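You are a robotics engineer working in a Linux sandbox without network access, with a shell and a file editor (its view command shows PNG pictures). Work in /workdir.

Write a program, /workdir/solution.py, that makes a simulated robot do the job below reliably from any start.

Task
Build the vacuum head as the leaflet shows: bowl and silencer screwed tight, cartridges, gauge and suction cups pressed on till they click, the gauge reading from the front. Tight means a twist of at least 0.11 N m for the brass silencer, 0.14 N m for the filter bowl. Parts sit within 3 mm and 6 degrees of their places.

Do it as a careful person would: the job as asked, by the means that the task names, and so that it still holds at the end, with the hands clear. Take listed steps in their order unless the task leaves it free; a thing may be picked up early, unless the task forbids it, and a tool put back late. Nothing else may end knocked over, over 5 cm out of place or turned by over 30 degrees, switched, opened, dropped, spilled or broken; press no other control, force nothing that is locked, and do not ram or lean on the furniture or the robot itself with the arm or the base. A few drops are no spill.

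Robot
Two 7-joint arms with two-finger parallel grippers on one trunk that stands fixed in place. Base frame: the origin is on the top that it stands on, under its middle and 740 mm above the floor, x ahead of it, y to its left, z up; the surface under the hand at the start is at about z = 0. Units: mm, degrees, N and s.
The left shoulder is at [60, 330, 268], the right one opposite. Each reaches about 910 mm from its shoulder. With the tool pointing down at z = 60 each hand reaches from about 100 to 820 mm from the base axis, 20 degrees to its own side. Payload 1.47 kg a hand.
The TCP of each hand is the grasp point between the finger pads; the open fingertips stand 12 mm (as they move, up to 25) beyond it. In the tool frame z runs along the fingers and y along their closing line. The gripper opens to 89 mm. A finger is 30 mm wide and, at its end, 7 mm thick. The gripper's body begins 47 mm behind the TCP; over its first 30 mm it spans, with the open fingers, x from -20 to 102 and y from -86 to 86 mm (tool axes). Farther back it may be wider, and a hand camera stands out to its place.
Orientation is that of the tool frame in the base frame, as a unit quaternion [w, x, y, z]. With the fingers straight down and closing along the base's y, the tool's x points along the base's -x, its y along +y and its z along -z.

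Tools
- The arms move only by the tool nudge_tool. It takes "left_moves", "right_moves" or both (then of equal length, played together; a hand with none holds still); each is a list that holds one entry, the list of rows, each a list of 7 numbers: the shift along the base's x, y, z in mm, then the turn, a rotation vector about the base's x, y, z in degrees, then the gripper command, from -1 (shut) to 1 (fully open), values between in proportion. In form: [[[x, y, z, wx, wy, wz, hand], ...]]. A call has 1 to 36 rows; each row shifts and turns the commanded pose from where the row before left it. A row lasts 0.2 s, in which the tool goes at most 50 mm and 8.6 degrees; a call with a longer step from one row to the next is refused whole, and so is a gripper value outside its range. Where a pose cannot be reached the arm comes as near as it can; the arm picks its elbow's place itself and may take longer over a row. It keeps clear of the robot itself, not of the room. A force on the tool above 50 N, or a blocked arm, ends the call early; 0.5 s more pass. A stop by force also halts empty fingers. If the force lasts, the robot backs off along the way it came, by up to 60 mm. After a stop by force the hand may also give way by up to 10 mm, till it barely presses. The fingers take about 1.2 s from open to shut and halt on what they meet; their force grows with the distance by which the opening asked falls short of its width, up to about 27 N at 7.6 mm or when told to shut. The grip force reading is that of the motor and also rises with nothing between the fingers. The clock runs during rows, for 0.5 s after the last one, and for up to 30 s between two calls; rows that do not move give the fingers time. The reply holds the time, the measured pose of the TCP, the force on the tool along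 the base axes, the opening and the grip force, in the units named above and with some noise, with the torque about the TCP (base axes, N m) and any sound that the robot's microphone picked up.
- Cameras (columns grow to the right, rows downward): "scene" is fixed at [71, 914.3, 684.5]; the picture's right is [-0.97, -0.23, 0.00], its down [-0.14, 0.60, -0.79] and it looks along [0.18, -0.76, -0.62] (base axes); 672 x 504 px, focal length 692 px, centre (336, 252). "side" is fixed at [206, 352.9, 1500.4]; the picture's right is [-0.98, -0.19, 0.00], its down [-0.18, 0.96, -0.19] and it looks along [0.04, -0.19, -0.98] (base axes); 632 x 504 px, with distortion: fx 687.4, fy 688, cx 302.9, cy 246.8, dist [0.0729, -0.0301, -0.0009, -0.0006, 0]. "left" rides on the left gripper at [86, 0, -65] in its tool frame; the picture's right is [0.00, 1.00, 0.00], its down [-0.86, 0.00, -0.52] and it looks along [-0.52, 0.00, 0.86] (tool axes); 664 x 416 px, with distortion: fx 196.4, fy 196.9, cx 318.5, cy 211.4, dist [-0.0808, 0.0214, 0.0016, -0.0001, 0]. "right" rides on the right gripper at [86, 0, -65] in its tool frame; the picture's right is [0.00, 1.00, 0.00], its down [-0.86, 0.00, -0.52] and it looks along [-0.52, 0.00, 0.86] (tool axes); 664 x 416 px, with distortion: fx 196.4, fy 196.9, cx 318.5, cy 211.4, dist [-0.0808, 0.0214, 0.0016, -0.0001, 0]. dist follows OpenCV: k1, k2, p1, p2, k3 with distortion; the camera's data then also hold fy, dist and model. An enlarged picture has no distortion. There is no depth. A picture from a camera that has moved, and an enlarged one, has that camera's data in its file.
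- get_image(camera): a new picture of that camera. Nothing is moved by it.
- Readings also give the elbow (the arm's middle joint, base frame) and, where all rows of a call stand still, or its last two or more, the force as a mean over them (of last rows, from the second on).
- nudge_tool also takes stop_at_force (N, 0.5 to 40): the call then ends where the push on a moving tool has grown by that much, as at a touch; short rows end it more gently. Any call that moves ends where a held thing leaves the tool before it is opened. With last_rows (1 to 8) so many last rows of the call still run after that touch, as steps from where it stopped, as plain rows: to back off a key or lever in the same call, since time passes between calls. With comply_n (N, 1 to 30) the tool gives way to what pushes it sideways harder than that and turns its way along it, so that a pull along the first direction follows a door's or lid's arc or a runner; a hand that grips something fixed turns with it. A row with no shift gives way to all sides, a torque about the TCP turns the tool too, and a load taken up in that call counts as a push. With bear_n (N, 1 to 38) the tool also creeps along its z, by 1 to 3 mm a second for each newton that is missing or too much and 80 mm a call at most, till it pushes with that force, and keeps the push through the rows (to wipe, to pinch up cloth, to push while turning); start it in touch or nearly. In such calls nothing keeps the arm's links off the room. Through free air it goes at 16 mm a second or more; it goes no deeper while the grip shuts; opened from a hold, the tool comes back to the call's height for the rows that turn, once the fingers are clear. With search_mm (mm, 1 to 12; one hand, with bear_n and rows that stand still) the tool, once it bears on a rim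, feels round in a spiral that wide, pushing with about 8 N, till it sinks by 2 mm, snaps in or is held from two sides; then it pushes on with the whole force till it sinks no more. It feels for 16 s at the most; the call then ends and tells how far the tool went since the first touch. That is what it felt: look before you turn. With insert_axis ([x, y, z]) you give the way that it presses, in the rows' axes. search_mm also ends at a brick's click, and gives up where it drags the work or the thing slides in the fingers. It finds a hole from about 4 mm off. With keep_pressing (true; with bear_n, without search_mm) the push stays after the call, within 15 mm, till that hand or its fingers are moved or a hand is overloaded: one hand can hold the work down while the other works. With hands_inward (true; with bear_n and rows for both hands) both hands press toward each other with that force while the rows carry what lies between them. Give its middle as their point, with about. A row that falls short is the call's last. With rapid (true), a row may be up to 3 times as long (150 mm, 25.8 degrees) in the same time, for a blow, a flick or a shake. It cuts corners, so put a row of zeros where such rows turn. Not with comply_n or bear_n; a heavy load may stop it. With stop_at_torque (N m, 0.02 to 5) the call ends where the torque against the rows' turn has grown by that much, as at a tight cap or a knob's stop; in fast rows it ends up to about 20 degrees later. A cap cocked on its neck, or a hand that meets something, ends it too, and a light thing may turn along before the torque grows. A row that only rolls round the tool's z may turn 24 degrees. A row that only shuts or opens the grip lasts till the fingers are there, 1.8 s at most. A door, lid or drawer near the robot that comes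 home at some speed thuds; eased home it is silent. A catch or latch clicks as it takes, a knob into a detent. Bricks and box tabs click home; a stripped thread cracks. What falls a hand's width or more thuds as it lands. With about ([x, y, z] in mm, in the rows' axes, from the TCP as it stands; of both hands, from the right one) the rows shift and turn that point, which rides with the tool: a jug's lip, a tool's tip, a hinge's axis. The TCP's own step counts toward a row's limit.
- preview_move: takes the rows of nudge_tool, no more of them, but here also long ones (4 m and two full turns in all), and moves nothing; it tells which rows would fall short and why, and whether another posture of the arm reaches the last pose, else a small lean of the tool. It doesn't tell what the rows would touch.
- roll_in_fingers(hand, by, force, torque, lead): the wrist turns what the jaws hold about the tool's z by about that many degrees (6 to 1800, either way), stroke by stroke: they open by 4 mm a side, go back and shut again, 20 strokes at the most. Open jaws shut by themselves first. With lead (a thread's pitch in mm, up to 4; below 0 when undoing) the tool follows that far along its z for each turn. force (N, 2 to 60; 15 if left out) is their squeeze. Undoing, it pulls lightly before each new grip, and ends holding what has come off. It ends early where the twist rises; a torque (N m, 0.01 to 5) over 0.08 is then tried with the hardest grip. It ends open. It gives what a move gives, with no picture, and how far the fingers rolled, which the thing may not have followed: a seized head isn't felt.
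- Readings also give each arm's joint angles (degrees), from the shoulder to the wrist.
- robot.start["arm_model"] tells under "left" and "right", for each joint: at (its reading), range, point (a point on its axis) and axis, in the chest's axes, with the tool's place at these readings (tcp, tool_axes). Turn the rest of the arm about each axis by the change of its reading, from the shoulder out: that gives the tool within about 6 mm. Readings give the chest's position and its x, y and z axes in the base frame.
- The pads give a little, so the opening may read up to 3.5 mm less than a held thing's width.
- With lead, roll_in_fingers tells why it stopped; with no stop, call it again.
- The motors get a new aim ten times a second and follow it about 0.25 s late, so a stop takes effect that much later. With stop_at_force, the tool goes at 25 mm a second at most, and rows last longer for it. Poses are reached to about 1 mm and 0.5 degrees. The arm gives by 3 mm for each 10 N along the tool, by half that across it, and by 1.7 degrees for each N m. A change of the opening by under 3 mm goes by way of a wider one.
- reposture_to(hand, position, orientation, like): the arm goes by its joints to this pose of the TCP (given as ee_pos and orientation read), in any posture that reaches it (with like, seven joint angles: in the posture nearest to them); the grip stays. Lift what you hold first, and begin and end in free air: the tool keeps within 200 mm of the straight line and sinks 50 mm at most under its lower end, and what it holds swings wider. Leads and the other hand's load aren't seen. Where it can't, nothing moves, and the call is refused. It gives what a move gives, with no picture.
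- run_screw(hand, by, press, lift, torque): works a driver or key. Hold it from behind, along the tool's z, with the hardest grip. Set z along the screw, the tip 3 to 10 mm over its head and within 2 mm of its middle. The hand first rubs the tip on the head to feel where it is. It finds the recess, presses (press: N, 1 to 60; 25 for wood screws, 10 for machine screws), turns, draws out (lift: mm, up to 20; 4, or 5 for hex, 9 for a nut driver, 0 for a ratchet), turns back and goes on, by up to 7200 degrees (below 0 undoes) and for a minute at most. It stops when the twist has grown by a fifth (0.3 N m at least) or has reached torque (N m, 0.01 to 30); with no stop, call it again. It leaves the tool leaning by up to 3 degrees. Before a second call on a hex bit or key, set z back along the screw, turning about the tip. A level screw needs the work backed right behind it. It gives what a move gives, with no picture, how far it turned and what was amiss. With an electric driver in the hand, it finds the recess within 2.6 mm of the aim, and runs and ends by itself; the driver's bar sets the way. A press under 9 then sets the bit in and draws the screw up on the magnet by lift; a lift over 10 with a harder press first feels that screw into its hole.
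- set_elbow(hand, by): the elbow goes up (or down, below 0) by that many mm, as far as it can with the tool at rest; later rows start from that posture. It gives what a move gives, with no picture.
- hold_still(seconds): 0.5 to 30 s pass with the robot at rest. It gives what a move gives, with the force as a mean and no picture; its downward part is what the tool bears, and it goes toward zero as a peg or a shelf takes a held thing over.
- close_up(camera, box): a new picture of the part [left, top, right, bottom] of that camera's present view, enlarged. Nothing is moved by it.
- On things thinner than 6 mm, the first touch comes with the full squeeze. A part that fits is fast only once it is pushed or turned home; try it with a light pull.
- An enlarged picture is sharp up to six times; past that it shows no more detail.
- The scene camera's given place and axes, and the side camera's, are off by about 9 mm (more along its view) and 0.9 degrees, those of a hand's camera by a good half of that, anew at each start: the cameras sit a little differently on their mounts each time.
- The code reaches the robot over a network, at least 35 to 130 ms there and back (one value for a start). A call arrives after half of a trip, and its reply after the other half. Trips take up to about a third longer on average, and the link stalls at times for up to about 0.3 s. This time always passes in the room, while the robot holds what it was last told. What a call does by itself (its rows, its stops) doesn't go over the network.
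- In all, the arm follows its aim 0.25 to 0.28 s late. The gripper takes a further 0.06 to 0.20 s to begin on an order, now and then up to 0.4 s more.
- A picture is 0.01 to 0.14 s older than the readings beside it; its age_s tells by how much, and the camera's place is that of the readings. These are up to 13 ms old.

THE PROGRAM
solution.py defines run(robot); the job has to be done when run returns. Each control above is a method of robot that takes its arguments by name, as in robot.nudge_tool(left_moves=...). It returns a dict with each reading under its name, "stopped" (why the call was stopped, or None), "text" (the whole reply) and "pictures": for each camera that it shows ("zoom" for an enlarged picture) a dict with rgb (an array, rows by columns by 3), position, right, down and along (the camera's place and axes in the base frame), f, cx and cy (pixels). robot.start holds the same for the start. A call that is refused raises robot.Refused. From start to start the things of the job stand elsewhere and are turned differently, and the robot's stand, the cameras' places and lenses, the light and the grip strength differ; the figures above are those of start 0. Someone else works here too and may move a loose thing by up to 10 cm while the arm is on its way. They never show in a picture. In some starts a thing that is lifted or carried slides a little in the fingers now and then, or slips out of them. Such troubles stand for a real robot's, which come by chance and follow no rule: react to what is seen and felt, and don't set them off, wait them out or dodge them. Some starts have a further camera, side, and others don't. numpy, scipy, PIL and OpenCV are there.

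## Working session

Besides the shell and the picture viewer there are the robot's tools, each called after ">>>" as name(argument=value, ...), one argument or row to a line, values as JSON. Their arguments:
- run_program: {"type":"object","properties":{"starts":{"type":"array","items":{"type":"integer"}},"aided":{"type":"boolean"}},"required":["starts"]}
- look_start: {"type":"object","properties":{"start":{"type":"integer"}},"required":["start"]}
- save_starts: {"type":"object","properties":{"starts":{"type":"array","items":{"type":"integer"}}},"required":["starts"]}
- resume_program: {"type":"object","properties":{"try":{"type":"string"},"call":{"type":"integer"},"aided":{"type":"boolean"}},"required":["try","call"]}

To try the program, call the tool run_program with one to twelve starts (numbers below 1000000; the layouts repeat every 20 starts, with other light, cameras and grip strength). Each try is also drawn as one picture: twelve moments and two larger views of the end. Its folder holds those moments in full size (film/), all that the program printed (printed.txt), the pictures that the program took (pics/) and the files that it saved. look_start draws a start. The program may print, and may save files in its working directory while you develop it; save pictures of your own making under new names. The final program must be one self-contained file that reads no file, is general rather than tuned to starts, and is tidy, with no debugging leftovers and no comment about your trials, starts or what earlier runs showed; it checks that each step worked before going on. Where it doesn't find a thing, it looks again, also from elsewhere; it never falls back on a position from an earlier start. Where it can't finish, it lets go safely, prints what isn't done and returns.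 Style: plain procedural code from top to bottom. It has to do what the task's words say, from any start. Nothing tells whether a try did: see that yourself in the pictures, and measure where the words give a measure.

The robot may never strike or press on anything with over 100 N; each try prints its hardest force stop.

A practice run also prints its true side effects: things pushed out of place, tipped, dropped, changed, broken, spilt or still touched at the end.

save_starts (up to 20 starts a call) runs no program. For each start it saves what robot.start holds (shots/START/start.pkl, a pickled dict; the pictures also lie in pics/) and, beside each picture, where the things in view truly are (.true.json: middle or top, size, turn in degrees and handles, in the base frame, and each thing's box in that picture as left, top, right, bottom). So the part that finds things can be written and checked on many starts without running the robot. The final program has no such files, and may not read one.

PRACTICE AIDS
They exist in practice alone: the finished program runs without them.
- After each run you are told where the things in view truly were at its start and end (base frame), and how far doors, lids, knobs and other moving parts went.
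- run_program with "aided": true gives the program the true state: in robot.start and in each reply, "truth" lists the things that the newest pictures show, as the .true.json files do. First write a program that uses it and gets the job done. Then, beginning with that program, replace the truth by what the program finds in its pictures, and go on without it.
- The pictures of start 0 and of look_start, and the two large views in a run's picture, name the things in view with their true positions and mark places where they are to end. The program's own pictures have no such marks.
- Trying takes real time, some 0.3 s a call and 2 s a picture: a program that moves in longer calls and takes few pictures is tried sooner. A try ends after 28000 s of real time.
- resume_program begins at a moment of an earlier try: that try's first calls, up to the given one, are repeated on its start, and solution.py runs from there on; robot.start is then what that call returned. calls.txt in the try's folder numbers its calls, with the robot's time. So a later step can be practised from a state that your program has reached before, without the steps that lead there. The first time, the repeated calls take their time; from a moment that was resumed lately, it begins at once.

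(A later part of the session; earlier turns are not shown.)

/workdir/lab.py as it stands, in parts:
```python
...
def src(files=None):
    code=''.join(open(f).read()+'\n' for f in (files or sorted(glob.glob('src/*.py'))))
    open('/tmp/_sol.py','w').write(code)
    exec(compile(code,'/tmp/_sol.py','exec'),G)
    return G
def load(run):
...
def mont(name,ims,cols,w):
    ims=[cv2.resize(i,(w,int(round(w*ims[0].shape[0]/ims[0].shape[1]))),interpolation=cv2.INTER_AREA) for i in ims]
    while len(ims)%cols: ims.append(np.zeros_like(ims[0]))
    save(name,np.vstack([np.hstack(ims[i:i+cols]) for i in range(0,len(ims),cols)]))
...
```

View /tmp/a.png

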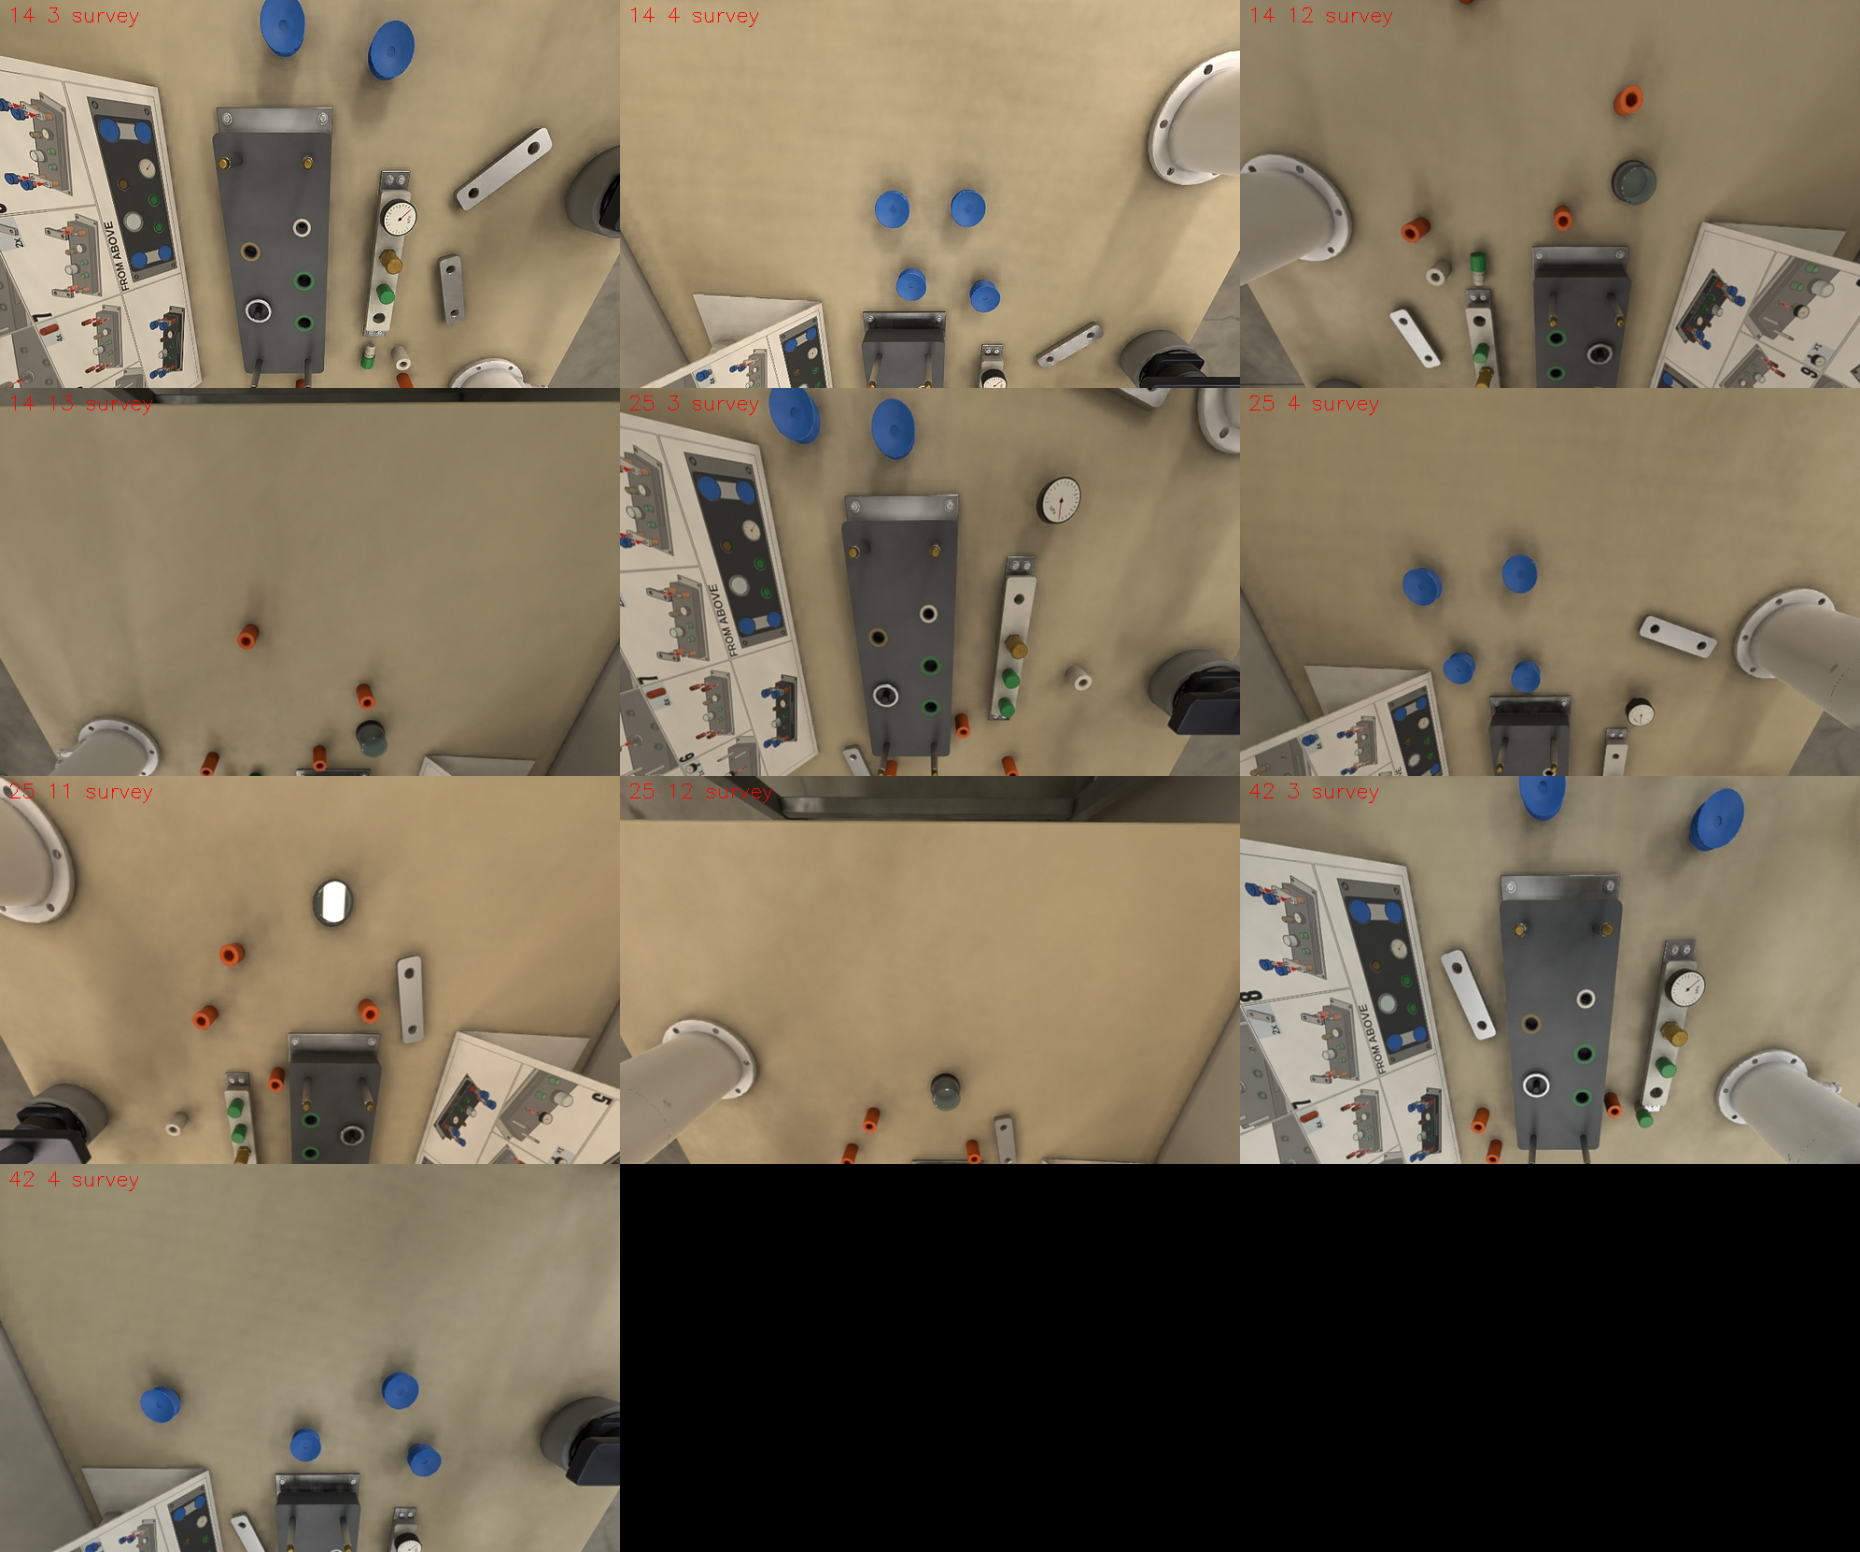

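View /tmp/b.png

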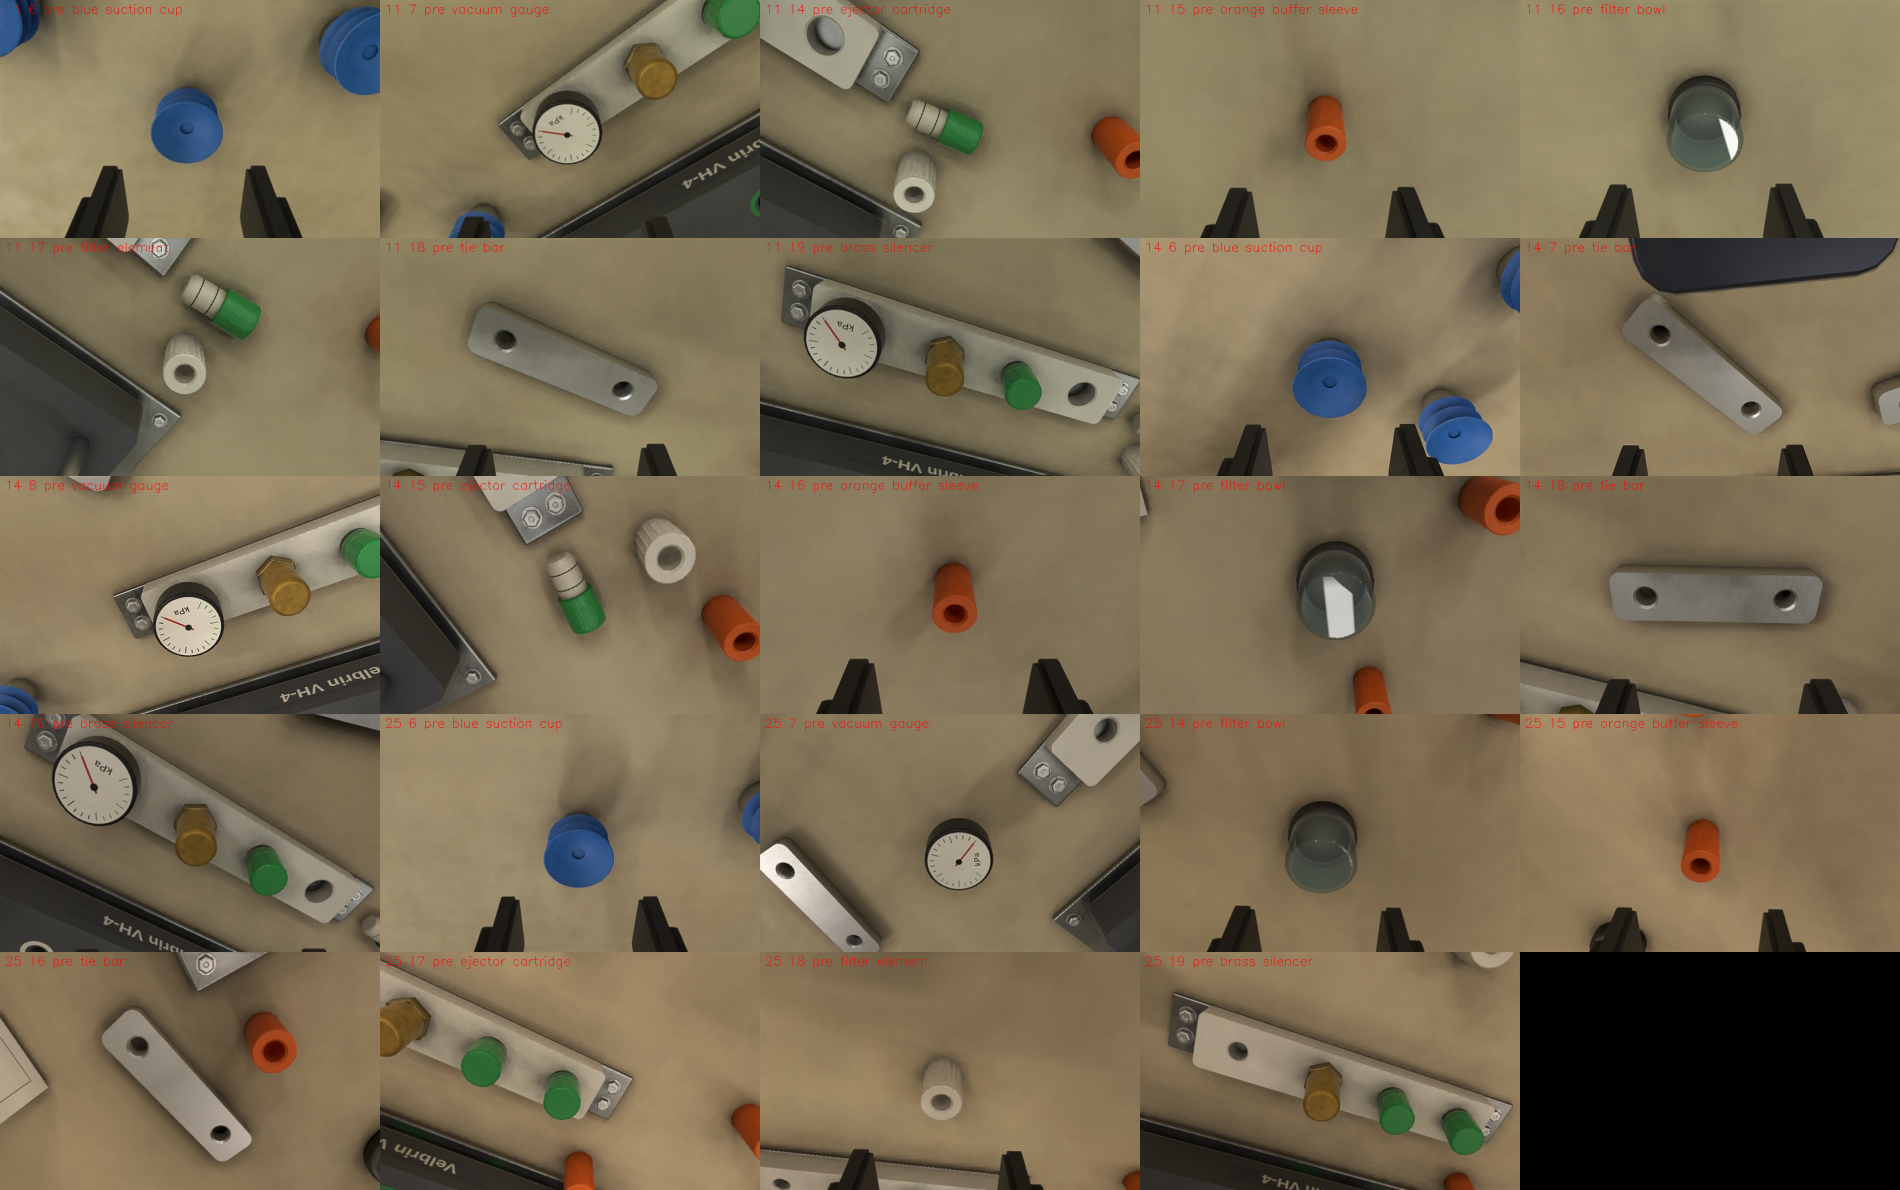

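```bash
cd /workdir && ls runs/006_start0 && cut -c1-170 runs/006_start0/calls.txt | sed -n '20,62p'; python3 -c "
import pickle,numpy as np
s=pickle.load(open('shots/0/start.pkl','rb'))
for k,v in s['arm_model']['left'].items(): print(k,np.round(v,1).tolist() if not isinstance(v,str) else v)
"
```

```text
calls.txt
film
film.png
log.pkl
pics
printed.txt
solution.py
20 35.1 s nudge_tool
21 36.8 s nudge_tool
22 38.4 s nudge_tool
23 40.4 s nudge_tool
24 40.4 s close_up
25 41.5 s nudge_tool
26 44.5 s nudge_tool
27 46.2 s nudge_tool
28 48.0 s nudge_tool
29 48.8 s nudge_tool
30 49.5 s nudge_tool
31 50.2 s nudge_tool
32 51.0 s nudge_tool
33 53.3 s nudge_tool
34 54.1 s nudge_tool
35 56.0 s nudge_tool
36 58.1 s nudge_tool
37 59.9 s nudge_tool
38 61.6 s nudge_tool
39 63.3 s nudge_tool
40 64.7 s nudge_tool
41 65.4 s nudge_tool
42 66.1 s nudge_tool
43 66.9 s nudge_tool
44 67.6 s nudge_tool
45 67.7 s close_up
46 73.3 s nudge_tool
47 74.7 s nudge_tool
48 92.8 s roll_in_fingers
49 111.3 s roll_in_fingers
50 129.8 s roll_in_fingers
51 148.7 s roll_in_fingers
52 167.3 s roll_in_fingers
53 194.6 s roll_in_fingers
54 195.8 s nudge_tool
55 197.9 s nudge_tool
56 197.9 s close_up
57 199.1 s nudge_tool
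58 201.2 s nudge_tool
59 203.3 s nudge_tool
60 205.0 s nudge_tool
61 205.7 s nudge_tool
62 208.1 s nudge_tool
at [63.5, -28.4, -25.6, 125.6, -12.0, 80.7, -137.4]
range [[-175.0, 175.0], [-116.0, 118.0], [-175.0, 175.0], [-3.0, 181.0], [-175.0, 175.0], [-95.0, 178.0], [-175.0, 175.0]]
point [[60.0, 330.0, 0.0], [60.0, 330.0, 0.0], [-2.3, 454.9, 257.6], [36.6, 427.8, 280.2], [305.3, 202.6, 299.5], [305.3, 202.6, 299.5], [361.3, 151.2, 202.5]]
axis [[0.0, 0.0, -1.0], [0.9, 0.4, 0.0], [0.2, -0.4, -0.9], [0.6, 0.7, -0.2], [-0.7, 0.7, 0.2], [0.7, 0.7, 0.0], [0.0, -0.0, 1.0]]Traceback (most recent call last):
  File "<string>", line 4, in <module>
    for k,v in s['arm_model']['left'].items(): print(k,np.round(v,1).tolist() if not isinstance(v,str) else v)
                                                       ~~~~~~~~^^^^^
    return _wrapfunc(a, 'round', decimals=decimals, out=out)
    return _wrapit(obj, method, *args, **kwds)
    result = getattr(arr, method)(*args, **kwds)
numpy._core._exceptions._UFuncOutputCastingError: Cannot cast ufunc 'multiply' output from dtype('float64') to dtype('bool') with casting rule 'same_kind'
```

```bash
cd /workdir && python3 -c "
from lab import *
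import glob
ims=[cv2.imread(glob.glob(f'shots/{s}/pics/*scene.png')[0])[...,::-1] for s in range(20)]
mont('/tmp/a.png',ims,5,380)
"
```

```text
(no output)
```

View /tmp/a.png

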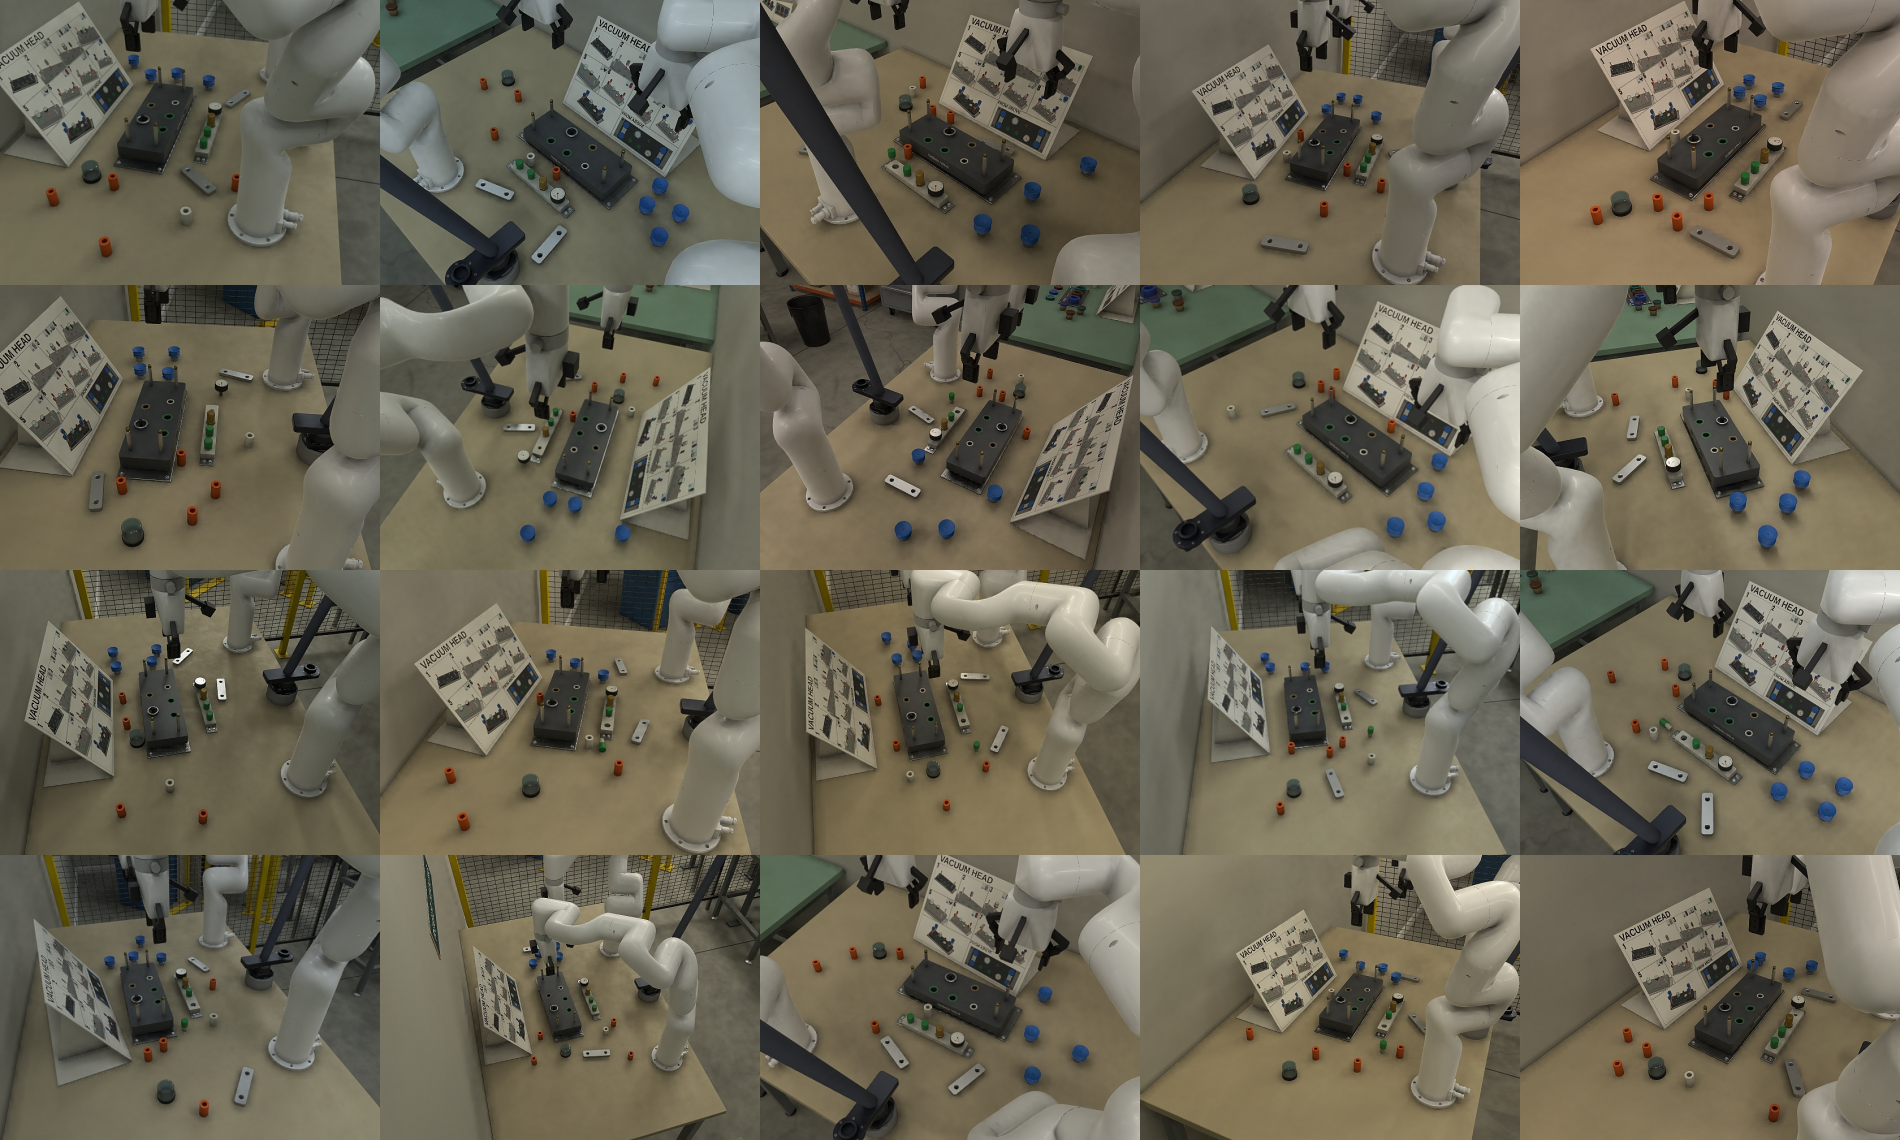

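```bash
cd /workdir && cat > /tmp/ov.py <<'EOF'
from lab import *
import sys
g=src(['src/10_motion.py','src/20_camera.py'])
def boxes(gap):
    r=g['finger_reach'](gap); h=gap/2
    B=[]
    for s in (1,-1):
        B+=[((-15.5,15.5),(s*h,s*(h+7)),(r-7,r)),((-15.5,15.5),(s*h,s*(h+13)),(r-40,r-7)),((-15.5,15.5),(s*h,s*(h+42)),(-60,r-45))]
    B+=[((-20,20),(-55,55),(-77,-47)),((65,102),(-22,22),(-95,-47)),((20,70),(-12,12),(-130,-75)),((-75,40),(-45,45),(-150,-77)),((-45,45),(-45,45),(-290,-150))]
    return B
ims=[]
for s,h in ((6,'right'),(7,'right'),(1,'left'),(8,'left'),(14,'right'),(10,'left')):
    st=pickle.load(open(f'shots/{s}/start.pkl','rb'))
    class R: start=st
    g['connect'](R); T=g['measured'](h); p=st['pictures']['scene']
    def pr(P):
        d=P-np.array(p['position']); z=d@p['along']
        return np.stack([p['cx']+p['f']*(d@p['right'])/z,p['cy']+p['f']*(d@p['down'])/z],-1)
    c=pr(g['apply'](T,[15,0,-60])); k=4; w=110
    M=np.array([[k,0,-k*(c[0]-w)],[0,k,-k*(c[1]-w)]],float)
    im=cv2.warpAffine(np.clip(p['rgb']*1.6,0,255).astype(np.uint8),M,(2*w*k,2*w*k),flags=cv2.INTER_CUBIC)
    for b in boxes(88.9):
        P=np.array([[x,y,z] for x in b[0] for y in b[1] for z in b[2]],float)
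        q=pr(g['apply'](T,P))*k+M[:,2]
        cv2.polylines(im,[cv2.convexHull(q.astype(np.int32))],True,(255,0,0),1)
    ims.append(im)
mont('/tmp/a.png',ims,3,600)
EOF
PYTHONPATH=. python3 /tmp/ov.py; sed -n '/^def run/,$p' runs/006_start0/solution.py | grep -n -B12 -A12 roll_in | head -60
```

```text
37-        q,Q=pose(h); inh=Q.T@(np.array([p[0],p[1],foot])-q); inh[1]=0; print('inhand',inh.round(1))
38-        go(h,q+[0,0,40],step=5); go(h,[q[0],q[1],240]); go(h,[330,200,240],pitch(270,pt))
39-        at=lambda z: np.r_[xy,z]-R2@inh
40-        go(h,np.r_[at(0)[:2],240],R2); go(h,at(rim+5),R2); fine(at(rim+5),R2); say('hover',n,at(0)[:2]); print('seat tcp z',at(seat)[2].round(1),'rim',at(rim)[2].round(1))
41-        zoom(h,np.r_[xy,rim+15],3.5,'hover_'+n)
42-        d=rim+5-seat+4
43-        while d>0:
44-            k=min(36,int(np.ceil(d/1.5))); nudge(h,[[0,0,-1.5,0,0,0,-1]]*k,stop_at_force=6); d-=k*1.5; say('down',n,at(0)[:2])
45-            if S.r['stopped']: break
46-        if n in('bowl','silencer'):
47-            nudge(h,[[0,0,0,0,0,0,-1]]*4,bear_n=5); say('bear5',n,at(0)[:2])
48-            for k in range(8):
49:                S.r=robot.roll_in_fingers(hand=h,by=180,force=27,torque=.18 if n=='bowl' else .15,lead=1.5); say('roll',n,at(0)[:2])
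50-                if k==0: print(S.r['text'][-600:])
51-                if 'twist' in S.r['text']: print(S.r['text'][-500:]); break
52-        else:
53-            for f in ((5,10) if n in('element','sleeve','bar') else (8,12,16,20,25,30)):
54-                nudge(h,[[0,0,0,0,0,0,-1]]*6,bear_n=f); say('bear%d'%f,n,at(0)[:2])
55-                if 'click' in S.r['text']: print(S.r['text'][-300:]); break
56-        nudge(h,[[0,0,0,0,0,0,G(w+12)]]); q,Q=pose(h); go(h,q+[0,0,70],step=10); say('off',n,xy); zoom(h,np.r_[xy,rim],3,'off_'+n); go(h,[q[0],q[1],240])
57-    save('log.pkl')Traceback (most recent call last):
  File "/tmp/ov.py", line 1, in <module>
    from lab import *
  File "/workdir/lab.py", line 2, in <module>
    import pickle, glob, json, numpy as np, cv2
ModuleNotFoundError: No module named 'cv2'
```

View /tmp/a.png

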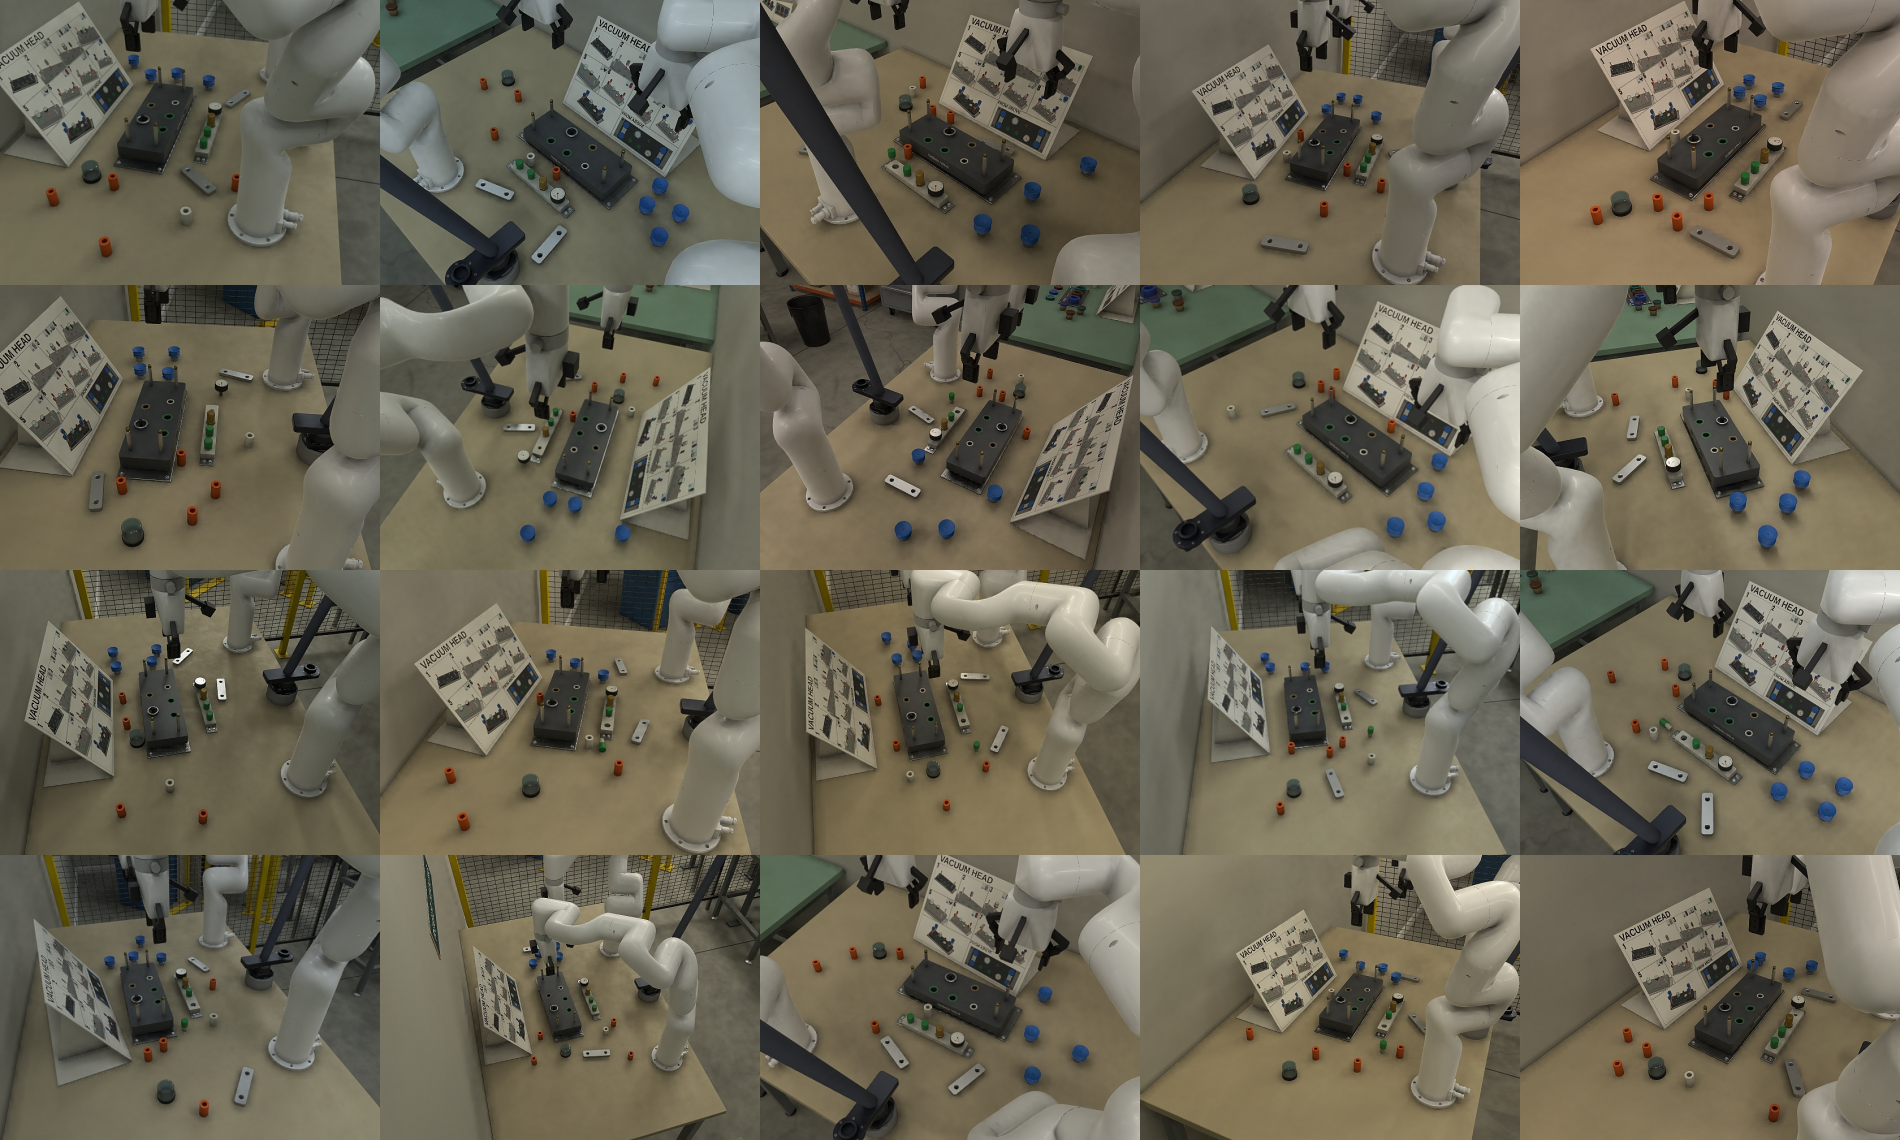

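```bash
cd /workdir && rm -f /tmp/a.png && python3 - < /tmp/ov.py
```

```text
(no output)
```

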